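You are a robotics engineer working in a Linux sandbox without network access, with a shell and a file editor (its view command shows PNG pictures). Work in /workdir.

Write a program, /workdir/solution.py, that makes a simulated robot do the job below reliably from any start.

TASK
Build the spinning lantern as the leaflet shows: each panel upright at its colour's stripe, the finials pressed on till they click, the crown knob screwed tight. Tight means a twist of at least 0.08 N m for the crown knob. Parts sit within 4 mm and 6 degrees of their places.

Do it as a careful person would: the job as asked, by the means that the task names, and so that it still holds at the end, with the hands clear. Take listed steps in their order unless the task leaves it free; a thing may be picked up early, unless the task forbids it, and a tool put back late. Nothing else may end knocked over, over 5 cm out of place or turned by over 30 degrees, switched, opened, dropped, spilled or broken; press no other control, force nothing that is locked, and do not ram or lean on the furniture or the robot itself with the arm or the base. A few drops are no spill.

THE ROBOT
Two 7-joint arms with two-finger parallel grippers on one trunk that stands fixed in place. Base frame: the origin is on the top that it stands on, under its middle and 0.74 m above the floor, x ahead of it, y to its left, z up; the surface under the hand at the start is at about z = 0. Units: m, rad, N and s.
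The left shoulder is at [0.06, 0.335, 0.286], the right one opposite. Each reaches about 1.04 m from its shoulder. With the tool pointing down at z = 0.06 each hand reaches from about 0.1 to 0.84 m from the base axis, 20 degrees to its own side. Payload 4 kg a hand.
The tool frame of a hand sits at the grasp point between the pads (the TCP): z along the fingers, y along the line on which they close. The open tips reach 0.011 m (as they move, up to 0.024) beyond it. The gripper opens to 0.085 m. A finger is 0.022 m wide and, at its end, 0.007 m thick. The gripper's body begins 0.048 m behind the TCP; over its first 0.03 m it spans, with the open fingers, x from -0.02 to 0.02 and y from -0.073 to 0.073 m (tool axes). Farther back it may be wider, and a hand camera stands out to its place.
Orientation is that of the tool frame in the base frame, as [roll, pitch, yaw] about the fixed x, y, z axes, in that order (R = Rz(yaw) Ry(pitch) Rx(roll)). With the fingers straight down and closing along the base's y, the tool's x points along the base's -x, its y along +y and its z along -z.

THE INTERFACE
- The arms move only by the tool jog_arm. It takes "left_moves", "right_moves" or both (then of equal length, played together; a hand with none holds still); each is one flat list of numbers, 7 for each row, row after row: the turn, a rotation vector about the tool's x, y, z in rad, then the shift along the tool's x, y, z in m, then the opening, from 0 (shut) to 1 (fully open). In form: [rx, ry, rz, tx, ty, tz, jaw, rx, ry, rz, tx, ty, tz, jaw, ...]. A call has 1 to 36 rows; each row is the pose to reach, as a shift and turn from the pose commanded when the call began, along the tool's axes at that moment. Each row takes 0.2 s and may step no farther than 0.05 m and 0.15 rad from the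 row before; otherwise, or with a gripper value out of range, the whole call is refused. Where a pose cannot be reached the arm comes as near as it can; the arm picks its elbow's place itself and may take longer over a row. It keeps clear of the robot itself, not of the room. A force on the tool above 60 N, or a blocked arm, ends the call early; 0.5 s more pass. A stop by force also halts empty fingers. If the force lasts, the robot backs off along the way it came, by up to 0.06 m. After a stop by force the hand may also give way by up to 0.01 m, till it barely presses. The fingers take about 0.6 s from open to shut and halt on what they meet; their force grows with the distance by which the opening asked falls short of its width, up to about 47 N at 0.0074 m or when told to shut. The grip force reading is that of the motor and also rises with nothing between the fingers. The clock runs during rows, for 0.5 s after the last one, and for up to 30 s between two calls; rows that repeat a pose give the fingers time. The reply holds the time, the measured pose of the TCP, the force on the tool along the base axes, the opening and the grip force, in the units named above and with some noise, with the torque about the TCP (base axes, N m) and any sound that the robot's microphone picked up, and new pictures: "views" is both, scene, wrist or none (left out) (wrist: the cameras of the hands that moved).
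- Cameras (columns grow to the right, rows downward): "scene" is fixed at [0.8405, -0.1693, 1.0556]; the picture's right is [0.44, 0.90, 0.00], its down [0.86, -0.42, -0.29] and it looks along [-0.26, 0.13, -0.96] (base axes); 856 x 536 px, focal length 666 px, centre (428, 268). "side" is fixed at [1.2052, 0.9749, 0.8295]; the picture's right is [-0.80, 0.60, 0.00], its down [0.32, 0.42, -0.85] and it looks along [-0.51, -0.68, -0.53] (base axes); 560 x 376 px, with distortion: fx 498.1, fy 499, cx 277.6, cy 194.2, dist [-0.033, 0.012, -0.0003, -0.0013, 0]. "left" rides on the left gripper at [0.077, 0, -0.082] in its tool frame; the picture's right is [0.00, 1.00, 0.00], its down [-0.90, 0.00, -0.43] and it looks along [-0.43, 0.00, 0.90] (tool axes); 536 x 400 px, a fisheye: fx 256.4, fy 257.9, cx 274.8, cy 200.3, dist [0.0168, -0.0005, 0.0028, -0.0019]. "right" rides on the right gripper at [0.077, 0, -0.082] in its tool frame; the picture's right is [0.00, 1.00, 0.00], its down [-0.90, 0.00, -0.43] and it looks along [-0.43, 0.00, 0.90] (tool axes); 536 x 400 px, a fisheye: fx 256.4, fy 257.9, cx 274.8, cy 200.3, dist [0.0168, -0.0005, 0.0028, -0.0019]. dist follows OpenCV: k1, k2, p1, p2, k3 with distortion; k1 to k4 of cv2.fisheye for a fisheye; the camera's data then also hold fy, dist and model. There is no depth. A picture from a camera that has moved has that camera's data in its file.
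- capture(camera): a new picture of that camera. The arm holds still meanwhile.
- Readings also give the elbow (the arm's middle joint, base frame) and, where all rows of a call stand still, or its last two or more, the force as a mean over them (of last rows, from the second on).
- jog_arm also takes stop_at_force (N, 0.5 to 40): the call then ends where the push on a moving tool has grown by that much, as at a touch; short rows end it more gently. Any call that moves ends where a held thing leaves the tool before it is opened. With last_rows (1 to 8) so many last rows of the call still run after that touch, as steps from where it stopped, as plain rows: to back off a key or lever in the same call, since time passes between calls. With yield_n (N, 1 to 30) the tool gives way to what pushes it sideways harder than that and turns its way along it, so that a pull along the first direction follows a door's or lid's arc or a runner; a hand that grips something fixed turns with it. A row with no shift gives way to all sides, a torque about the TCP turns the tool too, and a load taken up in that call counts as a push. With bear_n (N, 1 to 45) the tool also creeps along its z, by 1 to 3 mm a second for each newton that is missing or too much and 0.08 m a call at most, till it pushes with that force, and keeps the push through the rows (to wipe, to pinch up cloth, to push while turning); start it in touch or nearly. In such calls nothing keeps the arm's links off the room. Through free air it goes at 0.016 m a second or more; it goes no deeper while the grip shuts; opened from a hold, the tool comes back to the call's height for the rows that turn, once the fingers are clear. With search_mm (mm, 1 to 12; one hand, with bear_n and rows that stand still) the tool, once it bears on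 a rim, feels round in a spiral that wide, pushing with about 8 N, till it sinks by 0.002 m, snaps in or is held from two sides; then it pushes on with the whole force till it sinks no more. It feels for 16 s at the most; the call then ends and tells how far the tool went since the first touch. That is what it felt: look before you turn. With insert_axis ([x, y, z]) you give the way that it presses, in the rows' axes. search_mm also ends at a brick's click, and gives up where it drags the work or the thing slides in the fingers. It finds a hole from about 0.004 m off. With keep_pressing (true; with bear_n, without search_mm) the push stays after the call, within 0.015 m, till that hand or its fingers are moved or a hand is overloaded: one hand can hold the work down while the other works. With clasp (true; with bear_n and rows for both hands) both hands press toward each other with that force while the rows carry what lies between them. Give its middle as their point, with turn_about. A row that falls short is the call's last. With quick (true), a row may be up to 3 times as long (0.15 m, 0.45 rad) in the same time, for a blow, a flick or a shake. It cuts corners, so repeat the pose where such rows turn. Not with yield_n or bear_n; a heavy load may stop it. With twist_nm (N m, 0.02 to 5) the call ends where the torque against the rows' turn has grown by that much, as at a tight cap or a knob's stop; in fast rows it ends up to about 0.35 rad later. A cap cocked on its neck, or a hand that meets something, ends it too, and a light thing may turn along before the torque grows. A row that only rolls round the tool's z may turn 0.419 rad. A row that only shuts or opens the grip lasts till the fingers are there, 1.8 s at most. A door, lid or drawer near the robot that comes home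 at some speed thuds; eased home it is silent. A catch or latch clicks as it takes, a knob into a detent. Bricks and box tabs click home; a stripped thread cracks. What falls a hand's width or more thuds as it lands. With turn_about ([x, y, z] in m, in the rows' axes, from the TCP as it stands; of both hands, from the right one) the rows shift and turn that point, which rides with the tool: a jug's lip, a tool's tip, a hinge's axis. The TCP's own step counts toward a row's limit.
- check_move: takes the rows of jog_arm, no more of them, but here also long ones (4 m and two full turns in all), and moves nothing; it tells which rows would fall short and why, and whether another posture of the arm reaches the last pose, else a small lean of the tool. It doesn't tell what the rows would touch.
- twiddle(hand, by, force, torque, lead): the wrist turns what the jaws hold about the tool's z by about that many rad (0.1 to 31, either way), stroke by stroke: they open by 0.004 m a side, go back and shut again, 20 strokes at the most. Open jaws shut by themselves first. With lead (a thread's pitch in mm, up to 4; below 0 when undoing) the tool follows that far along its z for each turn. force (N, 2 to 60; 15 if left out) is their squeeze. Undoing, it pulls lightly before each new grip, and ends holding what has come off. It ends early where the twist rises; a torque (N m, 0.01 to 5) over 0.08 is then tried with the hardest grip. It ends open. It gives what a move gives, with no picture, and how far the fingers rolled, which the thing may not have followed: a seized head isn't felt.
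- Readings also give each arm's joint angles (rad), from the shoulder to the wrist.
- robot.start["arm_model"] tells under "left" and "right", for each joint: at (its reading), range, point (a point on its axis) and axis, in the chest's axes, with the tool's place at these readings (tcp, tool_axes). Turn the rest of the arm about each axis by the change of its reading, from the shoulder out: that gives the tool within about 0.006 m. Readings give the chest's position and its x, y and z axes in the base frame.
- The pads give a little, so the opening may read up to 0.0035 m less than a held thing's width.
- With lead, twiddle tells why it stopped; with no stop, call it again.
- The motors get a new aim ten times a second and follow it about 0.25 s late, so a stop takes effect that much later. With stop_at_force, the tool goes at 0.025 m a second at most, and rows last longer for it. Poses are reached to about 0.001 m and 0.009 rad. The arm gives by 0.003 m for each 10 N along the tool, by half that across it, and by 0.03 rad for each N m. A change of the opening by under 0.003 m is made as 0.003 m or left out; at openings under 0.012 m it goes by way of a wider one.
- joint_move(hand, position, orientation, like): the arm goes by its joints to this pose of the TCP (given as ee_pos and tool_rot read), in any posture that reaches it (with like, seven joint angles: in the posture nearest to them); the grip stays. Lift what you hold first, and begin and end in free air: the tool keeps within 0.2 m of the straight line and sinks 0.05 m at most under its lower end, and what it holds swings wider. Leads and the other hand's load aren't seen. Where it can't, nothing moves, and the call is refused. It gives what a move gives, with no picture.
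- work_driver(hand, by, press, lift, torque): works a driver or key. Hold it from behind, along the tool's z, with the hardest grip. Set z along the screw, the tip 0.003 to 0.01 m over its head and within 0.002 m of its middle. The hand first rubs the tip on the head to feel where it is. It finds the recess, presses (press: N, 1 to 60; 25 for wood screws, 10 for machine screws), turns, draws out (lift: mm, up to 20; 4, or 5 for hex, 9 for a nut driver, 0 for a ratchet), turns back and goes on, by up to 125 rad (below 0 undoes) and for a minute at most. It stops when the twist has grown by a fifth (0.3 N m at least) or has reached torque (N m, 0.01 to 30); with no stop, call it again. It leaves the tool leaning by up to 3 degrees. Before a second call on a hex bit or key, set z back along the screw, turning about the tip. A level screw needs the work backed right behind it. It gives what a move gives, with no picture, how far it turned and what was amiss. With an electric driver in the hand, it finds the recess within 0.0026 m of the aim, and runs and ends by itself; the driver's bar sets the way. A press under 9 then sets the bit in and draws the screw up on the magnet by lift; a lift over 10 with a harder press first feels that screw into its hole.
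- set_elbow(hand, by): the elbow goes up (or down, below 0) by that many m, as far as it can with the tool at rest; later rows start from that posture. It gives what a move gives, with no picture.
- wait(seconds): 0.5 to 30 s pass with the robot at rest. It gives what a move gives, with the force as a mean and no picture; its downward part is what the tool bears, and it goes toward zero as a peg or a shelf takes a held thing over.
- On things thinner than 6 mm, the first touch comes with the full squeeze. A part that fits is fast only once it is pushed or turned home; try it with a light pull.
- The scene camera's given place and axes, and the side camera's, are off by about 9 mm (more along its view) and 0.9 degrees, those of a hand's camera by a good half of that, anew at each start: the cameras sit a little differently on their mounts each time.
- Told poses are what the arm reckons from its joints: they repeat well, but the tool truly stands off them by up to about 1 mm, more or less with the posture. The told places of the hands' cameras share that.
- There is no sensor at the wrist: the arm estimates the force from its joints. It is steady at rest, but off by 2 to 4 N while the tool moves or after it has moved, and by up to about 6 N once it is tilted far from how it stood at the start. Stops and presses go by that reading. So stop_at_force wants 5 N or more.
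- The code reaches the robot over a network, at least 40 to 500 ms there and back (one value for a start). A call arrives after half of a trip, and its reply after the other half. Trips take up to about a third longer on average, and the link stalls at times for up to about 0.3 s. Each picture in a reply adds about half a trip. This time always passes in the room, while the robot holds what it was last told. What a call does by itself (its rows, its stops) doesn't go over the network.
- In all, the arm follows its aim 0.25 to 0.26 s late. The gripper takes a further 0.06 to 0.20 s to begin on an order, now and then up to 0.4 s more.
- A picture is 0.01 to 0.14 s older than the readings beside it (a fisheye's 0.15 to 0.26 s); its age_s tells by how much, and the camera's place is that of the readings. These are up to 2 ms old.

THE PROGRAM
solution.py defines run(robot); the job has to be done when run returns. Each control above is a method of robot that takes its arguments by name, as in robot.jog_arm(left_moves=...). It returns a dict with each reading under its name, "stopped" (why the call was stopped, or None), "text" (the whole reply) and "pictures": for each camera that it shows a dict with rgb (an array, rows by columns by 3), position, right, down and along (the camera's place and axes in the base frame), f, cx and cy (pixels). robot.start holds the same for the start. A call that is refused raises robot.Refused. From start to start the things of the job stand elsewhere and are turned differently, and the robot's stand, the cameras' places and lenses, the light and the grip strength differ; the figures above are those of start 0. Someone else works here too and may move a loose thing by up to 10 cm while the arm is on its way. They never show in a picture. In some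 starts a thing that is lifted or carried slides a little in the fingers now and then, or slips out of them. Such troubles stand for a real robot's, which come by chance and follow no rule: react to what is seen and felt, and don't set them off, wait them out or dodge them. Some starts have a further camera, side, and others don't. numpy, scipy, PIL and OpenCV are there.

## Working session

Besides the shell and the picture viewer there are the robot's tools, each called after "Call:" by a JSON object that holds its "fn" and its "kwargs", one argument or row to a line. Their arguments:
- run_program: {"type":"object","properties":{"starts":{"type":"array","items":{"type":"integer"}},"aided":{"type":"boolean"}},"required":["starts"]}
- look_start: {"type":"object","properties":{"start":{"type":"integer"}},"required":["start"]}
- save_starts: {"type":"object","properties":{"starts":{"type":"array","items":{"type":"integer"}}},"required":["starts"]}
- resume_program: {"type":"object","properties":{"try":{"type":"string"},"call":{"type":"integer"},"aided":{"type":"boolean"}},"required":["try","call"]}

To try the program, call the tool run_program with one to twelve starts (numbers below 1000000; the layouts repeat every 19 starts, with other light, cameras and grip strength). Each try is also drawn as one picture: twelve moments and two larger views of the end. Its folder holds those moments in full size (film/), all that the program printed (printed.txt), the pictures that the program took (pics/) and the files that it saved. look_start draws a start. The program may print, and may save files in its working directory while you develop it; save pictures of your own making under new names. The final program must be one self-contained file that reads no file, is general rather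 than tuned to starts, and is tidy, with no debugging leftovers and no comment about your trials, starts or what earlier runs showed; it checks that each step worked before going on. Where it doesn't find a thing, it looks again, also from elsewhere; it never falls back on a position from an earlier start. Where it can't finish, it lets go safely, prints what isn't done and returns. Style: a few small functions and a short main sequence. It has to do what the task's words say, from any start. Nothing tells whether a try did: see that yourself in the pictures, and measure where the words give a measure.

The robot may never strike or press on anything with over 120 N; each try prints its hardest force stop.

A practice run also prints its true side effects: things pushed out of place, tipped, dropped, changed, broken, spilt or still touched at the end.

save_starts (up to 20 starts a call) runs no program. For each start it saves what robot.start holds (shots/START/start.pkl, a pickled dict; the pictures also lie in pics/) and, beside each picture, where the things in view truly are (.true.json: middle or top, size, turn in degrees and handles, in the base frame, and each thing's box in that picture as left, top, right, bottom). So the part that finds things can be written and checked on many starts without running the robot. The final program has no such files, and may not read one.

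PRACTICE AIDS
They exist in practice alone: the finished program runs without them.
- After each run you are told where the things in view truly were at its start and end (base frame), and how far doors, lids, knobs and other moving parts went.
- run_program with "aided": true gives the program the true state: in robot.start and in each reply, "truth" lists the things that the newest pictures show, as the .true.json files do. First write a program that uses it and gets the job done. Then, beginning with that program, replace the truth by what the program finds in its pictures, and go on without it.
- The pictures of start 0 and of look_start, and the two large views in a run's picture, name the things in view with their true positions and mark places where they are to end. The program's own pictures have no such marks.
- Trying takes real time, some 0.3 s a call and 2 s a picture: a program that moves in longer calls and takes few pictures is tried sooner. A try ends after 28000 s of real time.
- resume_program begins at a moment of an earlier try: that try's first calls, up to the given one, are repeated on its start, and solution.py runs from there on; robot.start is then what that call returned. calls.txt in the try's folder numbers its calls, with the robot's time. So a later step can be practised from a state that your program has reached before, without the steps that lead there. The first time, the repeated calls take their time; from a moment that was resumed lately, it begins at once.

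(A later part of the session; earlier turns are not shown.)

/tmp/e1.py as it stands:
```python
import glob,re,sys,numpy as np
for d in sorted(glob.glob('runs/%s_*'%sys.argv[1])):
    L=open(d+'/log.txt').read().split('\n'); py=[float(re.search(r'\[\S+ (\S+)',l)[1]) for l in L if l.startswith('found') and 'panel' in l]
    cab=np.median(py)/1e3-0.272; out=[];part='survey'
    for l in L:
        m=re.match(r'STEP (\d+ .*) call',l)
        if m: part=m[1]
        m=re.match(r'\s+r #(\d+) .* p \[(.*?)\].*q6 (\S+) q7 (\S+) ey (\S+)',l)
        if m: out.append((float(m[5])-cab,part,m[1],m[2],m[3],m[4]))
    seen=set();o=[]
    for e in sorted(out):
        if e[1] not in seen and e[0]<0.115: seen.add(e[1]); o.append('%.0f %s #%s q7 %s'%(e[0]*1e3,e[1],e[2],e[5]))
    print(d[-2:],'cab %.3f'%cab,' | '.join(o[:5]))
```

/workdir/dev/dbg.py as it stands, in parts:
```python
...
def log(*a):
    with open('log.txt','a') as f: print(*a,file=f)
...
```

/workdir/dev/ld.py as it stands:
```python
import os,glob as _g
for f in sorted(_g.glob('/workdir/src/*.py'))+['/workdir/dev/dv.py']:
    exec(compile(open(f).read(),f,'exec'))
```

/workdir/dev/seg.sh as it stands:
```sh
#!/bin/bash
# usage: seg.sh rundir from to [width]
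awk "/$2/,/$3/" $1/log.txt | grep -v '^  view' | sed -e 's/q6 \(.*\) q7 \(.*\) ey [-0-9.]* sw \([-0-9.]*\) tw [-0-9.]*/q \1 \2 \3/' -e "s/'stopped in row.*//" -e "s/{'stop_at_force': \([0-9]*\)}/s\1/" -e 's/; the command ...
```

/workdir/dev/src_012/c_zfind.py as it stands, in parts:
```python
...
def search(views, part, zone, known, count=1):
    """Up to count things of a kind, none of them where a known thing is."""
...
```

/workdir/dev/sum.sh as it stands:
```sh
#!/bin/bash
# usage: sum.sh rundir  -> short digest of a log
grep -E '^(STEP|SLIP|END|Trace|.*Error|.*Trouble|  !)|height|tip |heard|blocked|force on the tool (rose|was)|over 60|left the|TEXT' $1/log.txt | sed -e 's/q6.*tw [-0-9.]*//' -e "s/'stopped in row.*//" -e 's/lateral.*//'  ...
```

```bash
cd /workdir && rm -rf dev/src_014 && cp -r src dev/src_014 && cat > dev/digest.sh <<'EOF'
#!/bin/bash
# usage: digest.sh RUN [width]
for r in /workdir/runs/$(printf %03d $1)_*; do echo "== $(basename $r) $(cat $r/printed.txt | tr '\n' ' ')"; /workdir/dev/sum.sh $r ${2:-150} | grep -vE '^STEP [0-9]+ [a-z ]+ #[0-9]+ \|   height -?[0-2]\.[0-9] ( \|   tip at -?[01]\.[0-9])?$' | grep -vE '^$|^END' | sed -e 's/ *TEXT fingers rolled: \([0-9.]*\) | strokes: [0-9]*/ roll \1/' -e 's/| stopped: the twist at the wrist rose to the torque asked for/TIGHT/' -e 's/ \[[-0-9., ]*\]$//' | awk '/^ +roll/{printf "%s",$0;next}{printf "\n%s",$0}'; echo; done
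EOF
chmod +x dev/digest.sh; dev/digest.sh 14; python3 /tmp/e1.py 014
```

```text
== 014_start19 

STEP 18 crown knob #412 |   height 4.6 
     ! caught; now height 4.4 |   height 4.7 
     ! caught; now height 4.5 |   height 0.6  roll 15.533 roll 12.566 roll 9.756 TIGHT
   END wall 2276
== 014_start21 

STEP 11 yellow panel #266
         TEXT right hand out of reach, approached as far as the arm can: row 22 (row 22: joint 6 at its end (1 is at the shoulder); short by 0.008 m and 
         TEXT right hand out of reach, approached as far as the arm can: row 1 (row 1: joint 6 at its end (1 is at the shoulder); short by 0.011 m and 0. |   height -1.0  roll 15.708 roll 12.566 roll 9.652 TIGHT
   END wall 2327
== 014_start23 Not done: no green panel was found 

STEP 9 blue panel #228 |   height 4.2 
     ! caught; now height 1.7
STEP 10 green panel #251
       r #262 play15  t 570.6 p [ 0.4943 -0.097   0.183 ] err [0.0 -0.0 0.0 | 0.0 0.0 -0.0] gap 0.0 37.6 F [-1.6 -1.3 -0.6]  stopped in row 5 (right hand
   SLIP green panel [494.3 -97.0 183.0 | -178.3 22.5 -0.5]
     ! not confirmed
   END wall 1112
== 014_start26 

STEP 3 drum #108
       r #113 play1  t 218.2 p [ 0.5809 -0.1393  0.0499] err [0.0 0.0 0.0 | 0.0 0.0 0.0] gap 0.052 0.1 F [-1.9 -1.   1.1]  stopped in row 1 (right hand):
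     ! grab failed |   height -2.4  roll 16.057 roll 12.566 roll 8.779 TIGHT
   END wall 2235
== 014_start29 

STEP 18 crown knob #387
     ! not sighted |   height 0.8  roll 16.057 roll 12.566 roll 8.762 TIGHT
   END wall 2164
== 014_start31 

STEP 3 drum #110 |   height -4.0 
STEP 5 post #146 |   height 17.9 
     ! caught; now height 18.3 |   height 0.5 
STEP 8 post #204 |   height 3.1 
     ! caught; now height 0.5
STEP 14 finial #326
     ! not sighted |   height -1.1  |   tip at 0.3 roll 15.882 roll 12.566 roll 8.762 TIGHT
   END wall 2369
== 014_start33 

STEP 1 tea light #78 |   height 5.9 
     ! caught; now height 5.6 |   height -1.0 
STEP 2 spindle #99 |   height 18.2 
     ! caught; now height 19.1 |   height -0.1  roll 15.708 roll 12.566 roll 8.762 TIGHT
   END wall 2160
== 014_start34 
 roll 15.708 roll 12.566 roll 8.884 TIGHT
   END wall 2102
== 014_start35 

STEP 5 post #141 |   height 14.1 
     ! caught; now height 13.9 |   height -0.5  roll 16.057 roll 12.566 roll 8.779 TIGHT
   END wall 2247
== 014_start36 Not done: no blue panel was found 

STEP 4 vane wheel #129
       r #135 play5  t 251.5 p [ 0.4493 -0.1422  0.074 ] err [-0.0 -0.0 0.0 | -0.0 -0.0 -0.0] gap 0.0099 0.0 F [-2.4  1.4 -0.3]  stopped in row 5 (right 
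     ! grab failed |   height -0.8 
STEP 9 blue panel #221
     ! grab failed
     ! not sighted
   END wall 897
== 014_start37 

STEP 18 crown knob #416
     ! not sighted
       l #449 play33  t 908.5 p [0.5281 0.1948 0.0913] err [0.0 0.0 0.0 | -0.0 0.0 -0.0] gap 0.0188 0.1 F [-0.3  1.2 -0.4]  stopped in row 9 (left hand):
   SLIP crown knob [528.1 194.8 91.3 | -178.4 23.9 -0.0] |   height 0.7  roll 16.057 roll 12.566 roll 8.762 TIGHT
   END wall 2299
== 014_start44 

STEP 12 red panel #269
     ! not sighted |   height -7.4  roll 15.708 roll 12.566 roll 8.762 TIGHT
   END wall 2450
19 cab -0.597 
21 cab -0.598 
23 cab -0.597 
26 cab -0.546 
29 cab -0.497 
31 cab -0.548 
33 cab -0.590 
34 cab -0.592 
35 cab -0.590 
36 cab -0.597 
37 cab -0.597 
44 cab -0.547 
```

```bash
cd /workdir && dev/seg.sh runs/014_start36 'STEP 9 ' 'END' 200 | head -24; grep -n '  view' runs/014_start36/log.txt | tail -14 | tr '\n' ' '; echo; dev/seg.sh runs/014_start23 'STEP 10 ' 'END' 260 | head -22;  grep -n '  view' runs/014_start23/log.txt | tail -20 | tr '\n' ' '; cat dev/show.py
```

```text
STEP 9 blue panel call 221 cpu 54 wall 783
PICK blue panel right cost 1.36 grip [0.0 22.9 106.0 | 122.0 -122.0 10.7] at [477.7 -324.9 8.0 | 0.2 -1.7 -0.1] goal [497.5 -56.5 25.9 | -0.0 -0.0 90.3]
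r #222 play10  t 405.3 p [ 0.4889 -0.2159  0.1793] err [-0.2 0.4 -0.3 | -0.1 -0.0 0.1] gap 0.0152 0.0 F [-1.7 -1.1 -1.7] q 0.8 -0.7 0.08  
r #223 play9  t 407.7 p [ 0.4742 -0.3026  0.1691] err [0.2 0.3 -0.1 | -0.2 0.1 0.1] gap 0.0152 0.1 F [-2.   2.6  0. ] q 0.9 -1.6 0.26  
fit sight blue panel v61 sup 0.95/105 d [-0.3 -0.6 0.0 | -0.1 0.1 -0.0] at [477.4 -325.5 8.0 | 0.1 -1.6 -0.1]
fit both blue panel v61 sup 0.90/497 d [-0.0 -0.0 -0.0 | 0.0 -0.0 -0.0] at [477.6 -325.0 8.0 | 0.2 -1.7 -0.1]
r #225 play2  t 408.9 p [ 0.4725 -0.3022  0.1597] err [-0.2 0.6 -0.5 | -0.2 0.2 -0.0] gap 0.0152 0.2 F [-0.9  0.3 -1.5] q 0.9 -1.6 0.26  
r #226 play10 s8 t 411.5 p [ 0.4735 -0.3026  0.1141] err [0.1 1.0 -0.1 | 0.2 0.1 0.1] gap 0.0152 0.1 F [-2.6  0.   1. ] q 0.7 -1.6 0.28  
r #227 play1  t 412.6 p [ 0.4746 -0.3022  0.1143] err [-0.2 -0.1 -0.3 | 0.2 0.1 0.1] gap 0.0027 26.9 F [-1.1 -0.2  0.1] q 0.7 -1.6 0.28  
r #228 play7  t 414.6 p [ 0.4727 -0.3027  0.1595] err [0.3 0.4 -0.2 | 0.2 0.1 0.1] gap 0.0 25.0 F [-2.6  0.7 -1. ] q 0.9 -1.6 0.26  
! grab failed
r #229 play1  t 415.8 p [ 0.4727 -0.3027  0.1595] err [0.2 0.3 -0.1 | 0.1 0.1 0.1] gap 0.0148 0.0 F [-2.6  0.7 -0.9] q 0.9 -1.6 0.26  
r #230 play2  t 416.8 p [ 0.4726 -0.3027  0.1595] err [0.3 0.5 -0.2 | 0.2 0.1 0.1] gap 0.0148 0.2 F [-2.6  0.6 -0.9] q 0.9 -1.6 0.26  
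PICK blue panel right cost 1.37 grip [0.0 22.9 106.0 | 122.0 -122.0 10.7] at [477.6 -325.0 8.0 | 0.2 -1.7 -0.1] goal [497.5 -56.5 25.9 | -0.0 -0.0 90.3]
r #231 play4  t 418.3 p [ 0.4739 -0.3026  0.1688] err [0.1 0.6 0.2 | 0.2 0.1 0.1] gap 0.0148 0.1 F [-2.5  0.9 -0.4] q 0.9 -1.6 0.26  
fit sight blue panel v62 sup 0.04/99 d [2.1 2.7 -0.1 | -0.2 0.2 -1.6] at [479.7 -322.3 8.0 | 0.0 -1.6 -1.8]
! not sighted
r #233 play11  t 421.3 p [ 0.4714 -0.3524  0.1837] err [-0.1 -0.4 -0.2 | -0.1 -0.0 -0.1] gap 0.0148 0.0 F [-1.8  0.  -2.9] q 0.9 -0.3 0.09  
r #234 play5  t 422.9 p [ 0.4704 -0.3753  0.1899] err [0.4 0.2 0.1 | 0.2 -0.2 0.0] gap 0.0148 0.1 F [-1.9  0.6 -1. ] q 1.0 0.2 0.05  
r #236 play6  t 424.8 p [ 0.47   -0.2749  0.1899] err [0.0 -0.2 0.1 | 0.1 -0.2 0.0] gap 0.0148 0.0 F [-2.7 -1.1 -1.8] q 1.0 -0.1 0.04  
r #238 play5  t 426.5 p [ 0.4957 -0.3255  0.1901] err [-0.5 0.4 -0.1 | 0.2 -0.2 0.1] gap 0.0148 0.0 F [-1.9 -0.7  0.2] q 1.0 0.1 0.05  
r #240 play9  t 431.4 p [ 0.6399 -0.119   0.2196] err [-0.1 -1.0 0.4 | -0.3 0.0 -0.0] gap 0.0148 0.1 F [-1.3  0.9 -1.9] q 1.4 -0.3 0.05  
r #242 play7  t 433.5 p [ 0.4993 -0.1196  0.2199] err [-0.7 -0.4 0.1 | -0.2 0.1 0.1] gap 0.0148 0.0 F [-1.9 -1.4 -1. ] q 1.2 -0.4 0.05  
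r #244 play8  t 436.0 p [ 0.4997 -0.3204  0.2196] err [-0.3 0.4 0.4 | -0.0 0.1 0.0] gap 0.0148 0.1 F [-2.7 -2.1 -0.9] q 1.1 0.0 0.06  
408:  view 68 right 410:  view 69 right 412:  view 70 left 414:  view 71 left 416:  view 72 left 418:  view 73 left 420:  view 74 right 422:  view 75 right 424:  view 76 right 426:  view 77 right 428:  view 78 left 430:  view 79 left 432:  view 80 left 434:  view 81 left 
STEP 10 green panel call 251 cpu 57 wall 962
PICK green panel right cost 1.11 grip [-0.0 -20.0 104.4 | -127.3 127.3 0.0] at [536.6 -325.3 8.0 | 0.1 -1.8 -0.0] goal [502.0 -53.0 25.8 | -0.0 0.0 88.9]
r #252 play9  t 549.6 p [ 0.5492 -0.1215  0.1896] err [0.4 -1.0 1.1 | 0.0 -0.1 0.0] gap 0.0139 0.0 F [-2.4 -2.4 -0.7] q 1.1 0.2 -0.01  
r #253 play8  t 552.1 p [ 0.5408 -0.2406  0.19  ] err [-0.5 -0.6 0.7 | 0.1 -0.0 -0.1] gap 0.0139 0.1 F [ 1.1 -0.1 -0.6] q 1.1 -0.6 0.15  
r #254 play10  t 555.8 p [ 0.5337 -0.3449  0.1676] err [-0.5 -0.3 -0.2 | -0.1 -0.2 -0.1] gap 0.0139 0.0 F [-2.   0.5 -0.1] q 1.0 -1.2 0.30  
r #255 ELBOW 0.30 -> 0.20 t 557.3 p [ 0.5337 -0.3453  0.1679] err [-0.1 -0.3 -0.5 | -0.1 -0.2 -0.1] gap 0.0139 0.1 F [-1.4 -1.4 -1.2] q 1.0 -1.3 0.20  
fit sight green panel v71 sup 0.92/132 d [-0.7 0.5 0.0 | 0.2 0.0 -0.1] at [535.9 -324.8 8.0 | 0.2 -1.7 -0.1]
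fit both green panel v71 sup 0.88/470 d [0.1 -0.3 -0.0 | -0.2 -0.2 0.1] at [536.7 -325.6 8.0 | -0.1 -2.0 0.1]
r #257 play2  t 559.1 p [ 0.5314 -0.3452  0.1574] err [-0.3 0.1 0.3 | -0.2 0.1 -0.1] gap 0.0139 0.0 F [-1.1 -0.9  0.5] q 0.9 -1.3 0.20  
r #258 play10 s8 t 562.0 p [ 0.533  -0.3456  0.1123] err [0.1 0.1 0.1 | -0.2 0.0 -0.0] gap 0.0139 0.0 F [-1.6 -1.9 -0.5] q 0.8 -1.3 0.20  
r #259 play1  t 563.4 p [ 0.5331 -0.3457  0.1126] err [0.2 -0.0 -0.2 | -0.1 0.0 -0.0] gap 0.0028 41.2 F [-1.5 -2.  -0.3] q 0.8 -1.3 0.20  
r #260 play7  t 565.7 p [ 0.5318 -0.346   0.1576] err [0.5 -0.3 0.1 | -0.1 0.1 -0.1] gap 0.0028 41.7 F [-1.3  0.  -1.4] q 0.9 -1.3 0.20  
r #261 play11  t 568.9 p [ 0.5014 -0.1422  0.1616] err [0.7 -0.0 0.3 | -0.1 -0.1 -0.0] gap 0.0028 41.5 F [ 0.3 -1.1 -2.3] q 1.0 -0.8 0.03  
r #262 play15  t 570.6 p [ 0.4943 -0.097   0.183 ] err [0.0 -0.0 0.0 | 0.0 0.0 -0.0] gap 0.0 37.6 F [-1.6 -1.3 -0.6] q 1.1 -0.7 -0.00 stopped in row 5 (right hand): the held thing left the tool {
SLIP green panel [494.3 -97.0 183.0 | -178.3 22.5 -0.5]
r #263 play1  t 571.9 p [ 0.4945 -0.0969  0.1831] err [0.2 -0.1 -0.1 | 0.0 0.0 -0.0] gap 0.0149 0.0 F [-1.4 -0.7 -1.5] q 1.1 -0.7 -0.00  
fit lantern plinth v72 sup 0.69/675 d [0.5 0.4 0.2 | -0.0 -0.0 -0.2] at [502.5 1.6 -0.1 | 0.0 -0.0 178.7]
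fit lantern plinth v73 sup 0.74/561 d [0.5 -0.3 0.1 | 0.0 0.0 -0.3] at [502.0 1.9 -0.0 | -0.0 0.0 178.4]
fit placed green panel v72 sup 0.17/227 d [0.3 -1.1 1.4 | 1.5 -0.2 1.4] at [500.9 -53.2 27.2 | 0.9 -1.4 -89.6]
fit placed green panel v73 sup 0.17/227 d [0.3 -1.1 1.4 | 1.5 -0.2 1.4] at [500.9 -53.2 27.2 | 0.9 -1.4 -89.6]
r #266 play5  t 575.4 p [ 0.4818 -0.145   0.1928] err [-0.2 -0.4 0.2 | -0.0 -0.0 0.1] gap 0.0149 0.0 F [-1.  -1.2 -1.3] q 1.0 -0.6 0.00  
fit lantern plinth v74 sup 0.69/667 d [-0.0 -0.6 0.0 | 0.0 0.0 0.1] at [502.6 2.1 -0.1 | -0.0 -0.0 178.8]
461:  view 77 left 467:  view 78 right 469:  view 79 right 471:  view 80 right 473:  view 81 right 475:  view 82 right 477:  view 83 right 479:  view 84 right 482:  view 85 left 484:  view 86 left 486:  view 87 left 488:  view 88 left 490:  view 89 right 492:  view 90 right 494:  view 91 right 496:  view 92 right 498:  view 93 left 500:  view 94 left 502:  view 95 left 505:  view 96 left # usage: show.py size cols run:start:view[:label] ...   (label 'raw' = whole picture)
exec(open('/workdir/dev/ld.py').read())
size,cols=int(sys.argv[1]),int(sys.argv[2]); ims=[]; C={}
for a in sys.argv[3:]:
    r,k,n,*lab=a.split(':'); d=rundir(r+':'+k)
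    if d not in C: C[d]=runviews(d),(stream(d+'/fits.pkl') if os.path.exists(d+'/fits.pkl') else [])
    V,F=C[d]; v=V[int(n)]
    if lab==['raw']:
        im=cv2.resize(v.rgb.astype(np.uint8)[:,:,::-1],(size,size*400//536),interpolation=cv2.INTER_AREA); cv2.putText(im,a,(3,14),0,.45,(255,0,255),1); ims.append(im); continue
    for f in F:
        if f['n']==int(n) and (not lab or f['label']==lab[0]):
            v.blockers=blk(f); ims.append(overlay(v,[(PARTS[f['part']].solids,f['pose'])],size=size,pad=25,label=f"{k}:{n} {f['label']} {f['part']} {f['support']:.2f}"))
grid(ims,cols)
```

```bash
cd /workdir && python3 dev/show.py 500 3 14:36:61:raw 14:36:62:raw 14:36:64:raw 14:23:72:raw 14:23:78:raw 14:23:80:raw
```

```text
(no output)
```

View /tmp/a.png

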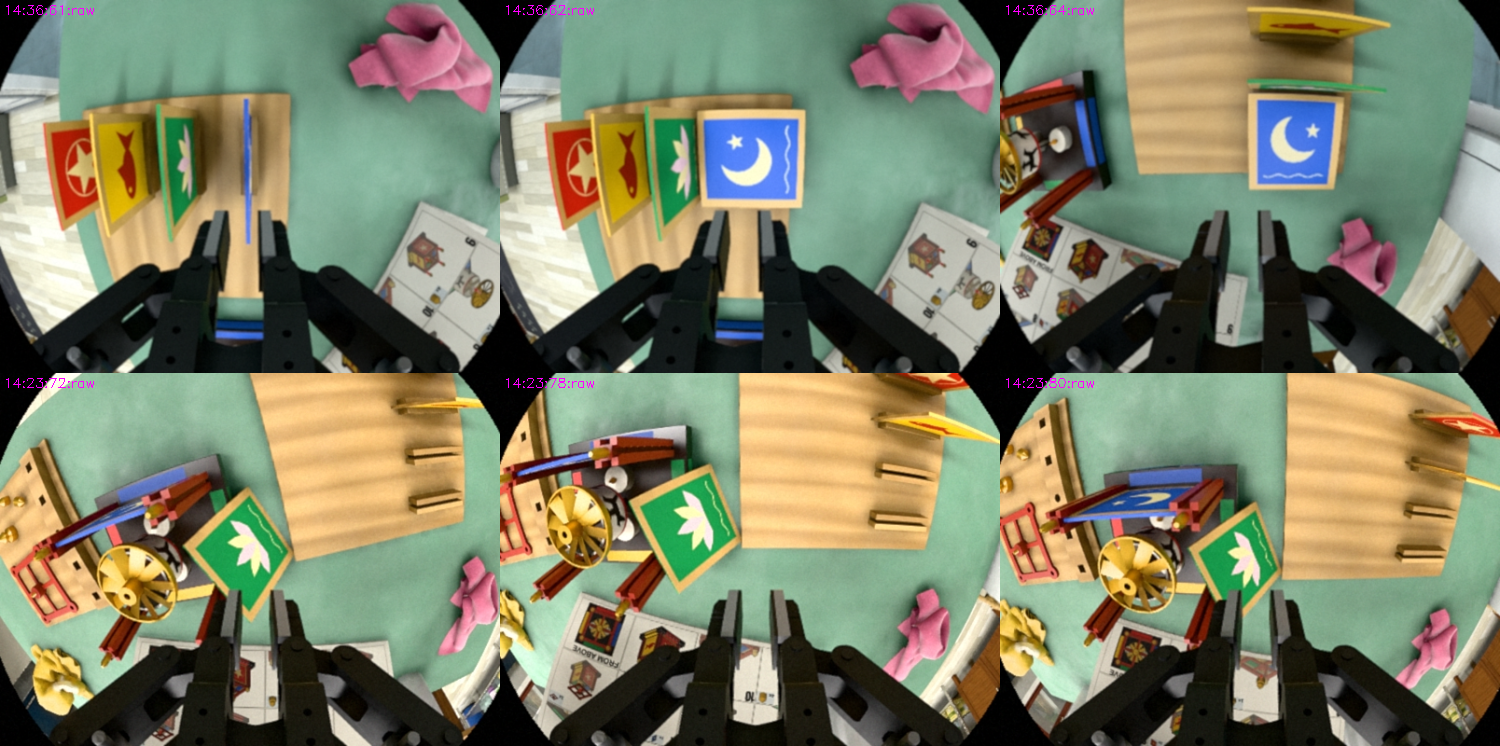

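```bash
cd /workdir && cat > /tmp/s1.py <<'EOF'
import glob,re,sys
for d in sorted(glob.glob('runs/012_*')+glob.glob('runs/014_*')):
    part='';o=[]
    for l in open(d+'/log.txt'):
        m=re.match(r'STEP (\d+) (.*) call',l)
        if m: part=m[1]+' '+m[2].split()[-1]
        m=re.search(r'in hand change \[(\S+) (\S+) (\S+) \| (\S+) (\S+) (\S+)\]',l)
        if m and (abs(float(m[3]))>2.5 or abs(float(m[5]))>2): o.append('%s z%s p%s'%(part,m[3],m[5]))
        if 'grab failed' in l or l.startswith('SLIP'): o.append(part+(' LIFT' if 'grab' in l else ' OUT'))
    print(d[5:],'; '.join(o))
EOF
python3 /tmp/s1.py; dev/seg.sh runs/014_start44 'STEP 12 ' 'STEP 13' 170 | grep -vE 'ELBOW' | cut -c1-150 | head -40
```

```text
012_start20 1 light z1.2 p-2.9; 18 knob z2.7 p1.9
012_start21 0 light z2.4 p2.3; 16 finial OUT
012_start22 0 light z5.9 p-3.3; 9 panel OUT
012_start24 0 light z-0.4 p2.1; 12 panel z3.5 p-0.9
012_start25 
012_start27 18 knob z1.6 p2.4
012_start28 
012_start29 1 light z4.0 p1.1; 12 panel z3.6 p3.4; 14 finial z5.0 p-1.7; 16 finial z5.1 p-1.8; 16 finial z3.3 p-0.6; 16 finial z5.6 p-1.6; 18 knob z2.6 p-3.2; 18 knob z4.5 p-5.0
012_start30 3 drum z1.7 p-6.7; 3 drum z-4.7 p-1.4; 3 drum z-4.1 p-2.0; 3 drum z-4.2 p-1.9; 3 drum z-4.3 p-1.8; 9 panel LIFT
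012_start31 
012_start32 1 light z0.3 p-2.7
012_start44 9 panel z6.6 p-3.1; 9 panel z5.2 p-0.6; 10 panel OUT
014_start19 12 panel z16.6 p0.1
014_start21 12 panel z1.8 p-2.4
014_start23 9 panel z2.7 p-1.6; 10 panel OUT
014_start26 3 drum LIFT
014_start29 0 light z0.4 p-2.2; 9 panel z3.9 p-3.4
014_start31 8 post z-3.8 p-0.5; 8 post z2.6 p-0.3
014_start33 
014_start34 
014_start35 7 post z17.8 p-0.5
014_start36 4 wheel LIFT; 9 panel LIFT
014_start37 9 panel z1.9 p3.1; 10 panel z2.5 p4.0; 18 knob OUT
014_start44 9 panel z3.3 p2.6; 12 panel z16.4 p-4.1
STEP 12 red panel call 269 cpu 64 wall 1102
PICK red panel right cost 1.65 grip [0.0 22.9 106.0 | 122.0 -122.0 10.7] at [651.6 -275.3 8.0 | -0.0 -1.6 0.1] goal [558.4 136.2 25.8 | 0.0 -0.0 87.7]
r #270 play10  t 598.0 p [ 0.5513 -0.046   0.1908] err [-0.3 -0.3 0.2 | 0.2 0.1 0.3] gap 0.0139 0.0 F [0.8 1.1 0.2] q 1.1 -0.0 0.03  
r #271 play8  t 600.4 p [ 0.603  -0.1559  0.1913] err [-0.5 0.0 -0.3 | 0.2 0.0 0.3] gap 0.0139 0.1 F [-1.2  1.2 -0.2] q 1.1 -0.8 0.23  
r #272 play10  t 603.2 p [ 0.6477 -0.2532  0.1689] err [0.8 1.0 0.2 | 0.0 -0.0 -0.1] gap 0.0139 0.1 F [ 0.8  1.9 -1.8] q 1.3 -1.5 0.48  
fit sight red panel v75 sup 0.29/186 d [1.7 -2.6 -0.1 | 0.2 0.3 -1.2] at [653.3 -277.9 8.0 | 0.2 -1.3 -1.1]
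! not sighted
r #275 play11  t 608.7 p [ 0.608  -0.3037  0.1829] err [0.2 0.8 0.7 | 0.3 0.0 -0.0] gap 0.0139 0.2 F [0.6 0.8 0.1] q 1.1 -0.6 -0.05  
r #276 play5  t 610.5 p [ 0.5895 -0.3258  0.1895] err [-0.8 0.5 0.5 | -0.1 0.1 0.1] gap 0.0139 0.1 F [ 1.3  1.2 -0.6] q 1.1 -0.1 -0.14  
r #278 play6  t 613.1 p [ 0.5907 -0.2245  0.1904] err [0.4 -0.8 -0.4 | -0.1 0.1 0.2] gap 0.0139 0.1 F [ 1.   1.  -1.2] q 1.2 -0.3 -0.14  
r #280 play5  t 615.5 p [ 0.6603 -0.2755  0.1895] err [0.3 0.2 0.5 | -0.0 -0.0 0.2] gap 0.0139 0.0 F [-1.4  0.7 -0.8] q 1.3 -0.2 -0.16  
found red panel [651.8 -275.0 8.0 | -0.1 1.5 0.5] 0.91
PICK red panel right cost 1.78 grip [0.0 22.9 106.0 | 122.0 -122.0 10.7] at [651.8 -275.0 8.0 | -0.1 1.5 0.5] goal [558.4 136.2 25.8 | 0.0 -0.0 87.7]
r #282 play10  t 620.6 p [ 0.6562 -0.2602  0.1754] err [0.3 0.3 0.5 | -0.2 -0.0 -0.1] gap 0.0139 0.1 F [ 1.6  1.4 -0.8] q 1.2 -1.2 0.08  
r #283 play5  t 622.5 p [ 0.6539 -0.2523  0.1685] err [0.3 0.4 0.5 | 0.1 -0.0 0.1] gap 0.0139 0.1 F [-0.3  0.6 -0.8] q 1.3 -1.7 0.20  
fit sight red panel v79 sup 0.85/186 d [-0.0 0.3 -0.0 | 0.2 -0.3 0.0] at [651.8 -274.7 8.0 | 0.0 1.1 0.5]
fit both red panel v79 sup 0.83/618 d [0.6 -0.3 -0.0 | -0.2 -0.4 0.1] at [652.4 -275.3 8.0 | -0.3 1.0 0.6]
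r #285 play2  t 624.4 p [ 0.6545 -0.2523  0.1597] err [0.5 0.3 -0.3 | -0.3 -0.2 -0.0] gap 0.0139 0.1 F [0.6 1.6 2.2] q 1.3 -1.7 0.18  
r #286 play10 s8 t 627.3 p [ 0.6542 -0.2516  0.1137] err [-0.2 -0.2 0.1 | -0.1 0.0 0.0] gap 0.0139 0.0 F [-0.3  1.   0.8] q 1.2 -1.7 0.18  
r #287 play1  t 628.6 p [ 0.6541 -0.2516  0.1137] err [-0.2 -0.1 0.1 | -0.2 0.0 0.0] gap 0.0027 30.3 F [-0.6  1.   0.5] q 1.2 -1.7 0.18  
r #288 play7  t 630.8 p [ 0.6546 -0.2522  0.1596] err [0.4 0.2 -0.2 | -0.1 0.0 0.0] gap 0.0027 29.7 F [1.  1.8 0.9] q 1.3 -1.7 0.18  
r #289 play23  t 636.3 p [0.5438 0.0295 0.289 ] err [-0.3 -0.5 1.0 | -0.2 0.1 -0.0] gap 0.0027 29.7 F [-0.8  0.3  1.4] q 1.5 -1.2 -0.01  
r #290 play6  t 638.4 p [0.4997 0.1386 0.2897] err [-0.7 -0.0 0.3 | 0.2 0.3 0.2] gap 0.0027 29.3 F [-0.5  1.4 -0.5] q 1.5 -1.0 -0.12  
l #291 play6  t 640.5 p [0.6115 0.3038 0.2204] err [-0.9 0.4 -0.5 | 0.2 -0.2 -0.2] gap 0.0292 0.0 F [-0.5 -1.3  1.7] q 1.6 0.7 -0.09  
fit lantern plinth v80 sup 0.81/517 d [0.2 0.2 -0.0 | 0.0 -0.0 0.0] at [556.0 81.1 -0.3 | -0.0 0.0 177.7]
fit lantern plinth v81 sup 0.78/650 d [-0.1 -1.1 -0.1 | -0.0 -0.0 -0.1] at [556.2 82.2 -0.3 | 0.0 0.0 177.6]
fit load red panel v80 sup 0.65/162 d [-1.2 7.1 -17.6 | 4.1 0.5 0.0] at [516.3 136.8 166.1 | 2.7 3.2 87.4]
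fit load red panel v81 sup 0.65/162 d [-1.2 7.1 -17.6 | 4.1 0.5 0.0] at [516.3 136.8 166.1 | 2.7 3.2 87.4]
in hand change [-0.6 0.5 16.4 | -0.5 -4.1 -0.0] first 0.55
fit host post v80 sup 0.72/138 d [0.0 0.1 -0.0 | 0.0 0.0 0.0] at [612.8 133.8 9.7 | -0.0 0.0 177.7]
fit host post v81 sup 0.72/138 d [0.0 0.1 -0.0 | 0.0 0.0 0.0] at [612.8 133.8 9.7 | -0.0 0.0 177.7]
fit host post v80 sup 0.85/116 d [0.2 -0.0 0.0 | -0.0 0.0 -0.4] at [503.6 138.7 9.8 | -0.0 -0.0 177.3]
fit host post v81 sup 0.85/116 d [0.2 -0.0 0.0 | -0.0 0.0 -0.4] at [503.6 138.7 9.8 | -0.0 -0.0 177.3]
offsets [[-0.1, -0.1, -0.0], [-0.2, -0.0, 0.0]]
r #294 play7  t 645.8 p [0.5335 0.1371 0.274 ] err [0.1 0.1 0.2 | -0.1 -0.0 -0.0] gap 0.0027 29.7 F [1.2 1.  0.4] q 1.4 -1.0 -0.10  
r #295 play36 s8 t 653.8 p [0.5335 0.1373 0.1403] err [-0.1 -0.0 0.4 | -0.1 -0.0 -0.1] gap 0.0027 29.5 F [ 2.5  1.5 -0.3] q 1.1 -1.0 -0.07  
height -7.4 lateral [-0.0028  0.0326]
r #296 play1  t 655.5 p [0.5335 0.1373 0.1404] err [-0.1 -0.0 0.3 | -0.1 -0.0 -0.0] gap 0.0139 0.1 F [ 2.5  1.7 -0.1] q 1.1 -1.0 -0.07  
r #297 play3  t 657.1 p [0.5335 0.1378 0.1748] err [-0.1 -0.5 0.3 | -0.1 -0.0 -0.0] gap 0.0139 0.1 F [0.9 1.  2. ] q 1.1 -1.0 -0.08  
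fit lantern plinth v82 sup 0.76/885 d [0.2 -0.3 -0.2 | -0.0 -0.0 -0.1] at [555.8 81.4 -0.5 | 0.0 -0.0 177.6]
```

```bash
cd /workdir && grep -E 'fit load red' runs/014_start19/log.txt | cut -c1-60; python3 dev/show.py 450 2 14:44:80:load 14:44:81:load; cp /tmp/a.png /tmp/b.png; dev/seg.sh runs/014_start21 'STEP 11 ' 'STEP 12' 330 | grep -E 'PICK|TEXT|play' | sed 's/gap.*F//' | cut -c1-260 | sed -n '1p;8,16p'
```

```text
  fit load red panel v76 sup 0.64/233 d [-0.6 0.7 -16.5 | -0
  fit load red panel v77 sup 0.64/233 d [-0.6 0.7 -16.5 | -0
PICK yellow panel right cost 5.42 grip [0.0 10.6 105.8 | 104.1 104.1 -37.9] at [594.5 -326.1 8.0 | 0.0 -1.8 -0.1] goal [658.1 29.2 25.6 | 0.0 0.0 -162.3]
r #274 play13  t 509.4 p [ 0.5789 -0.189   0.1788] err [-0.1 1.1 -0.6 | 0.3 -0.0 0.0]  [-1.7  1.3 -0.9] q 1.4 0.2 -0.03  
r #275 play23  t 514.9 p [ 0.6066 -0.0582  0.2923] err [0.0 0.0 -0.0 | 0.0 -0.0 0.0]  [-0.6  0.4  0.1] q 2.1 -1.0 -0.40  
TEXT right hand out of reach, approached as far as the arm can: row 22 (row 22: joint 6 at its end (1 is at the shoulder); short by 0.008 m and 0.052 rad) | right joints allow a turn about the tool's z of: [2.094, -4.014] [0.06, -0.12, 0.13]
r #276 play2  t 515.7 p [ 0.6044 -0.0583  0.3003] err [-0.0 0.0 0.0 | -0.0 -0.0 -0.0]  [ 0.1  1.  -0.7] q 2.0 -1.0 -0.37  
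TEXT right hand out of reach, approached as far as the arm can: row 1 (row 1: joint 6 at its end (1 is at the shoulder); short by 0.011 m and 0.0 rad) | right joints allow a turn about the tool's z of: [2.094, -4.014] [0.01, 0.04, 0.2]
l #277 play10  t 518.5 p [0.3402 0.3607 0.3613] err [0.2 -0.7 -1.3 | -0.0 -0.1 0.2]  [-0.3 -0.2 -0.2] q 1.5 0.1 0.01  
r #278 play21  t 523.3 p [0.6509 0.0521 0.3011] err [0.4 -0.1 -1.1 | 0.2 -0.1 0.2]  [ 0.3  1.3 -1. ] q 1.7 -1.7 -0.44  
l #280 play15  t 528.4 p [0.4904 0.0836 0.2188] err [0.3 -0.7 0.6 | 0.0 -0.0 0.1]  [ 0.5 -0.7  1. ] q 0.6 -1.5 -0.03  
r #283 play8  t 532.6 p [0.6611 0.0207 0.2596] err [0.1 0.0 -0.6 | 0.1 -0.0 0.3]  [-0.5  0.9  0.1] q 1.6 -1.6 -0.21  
```

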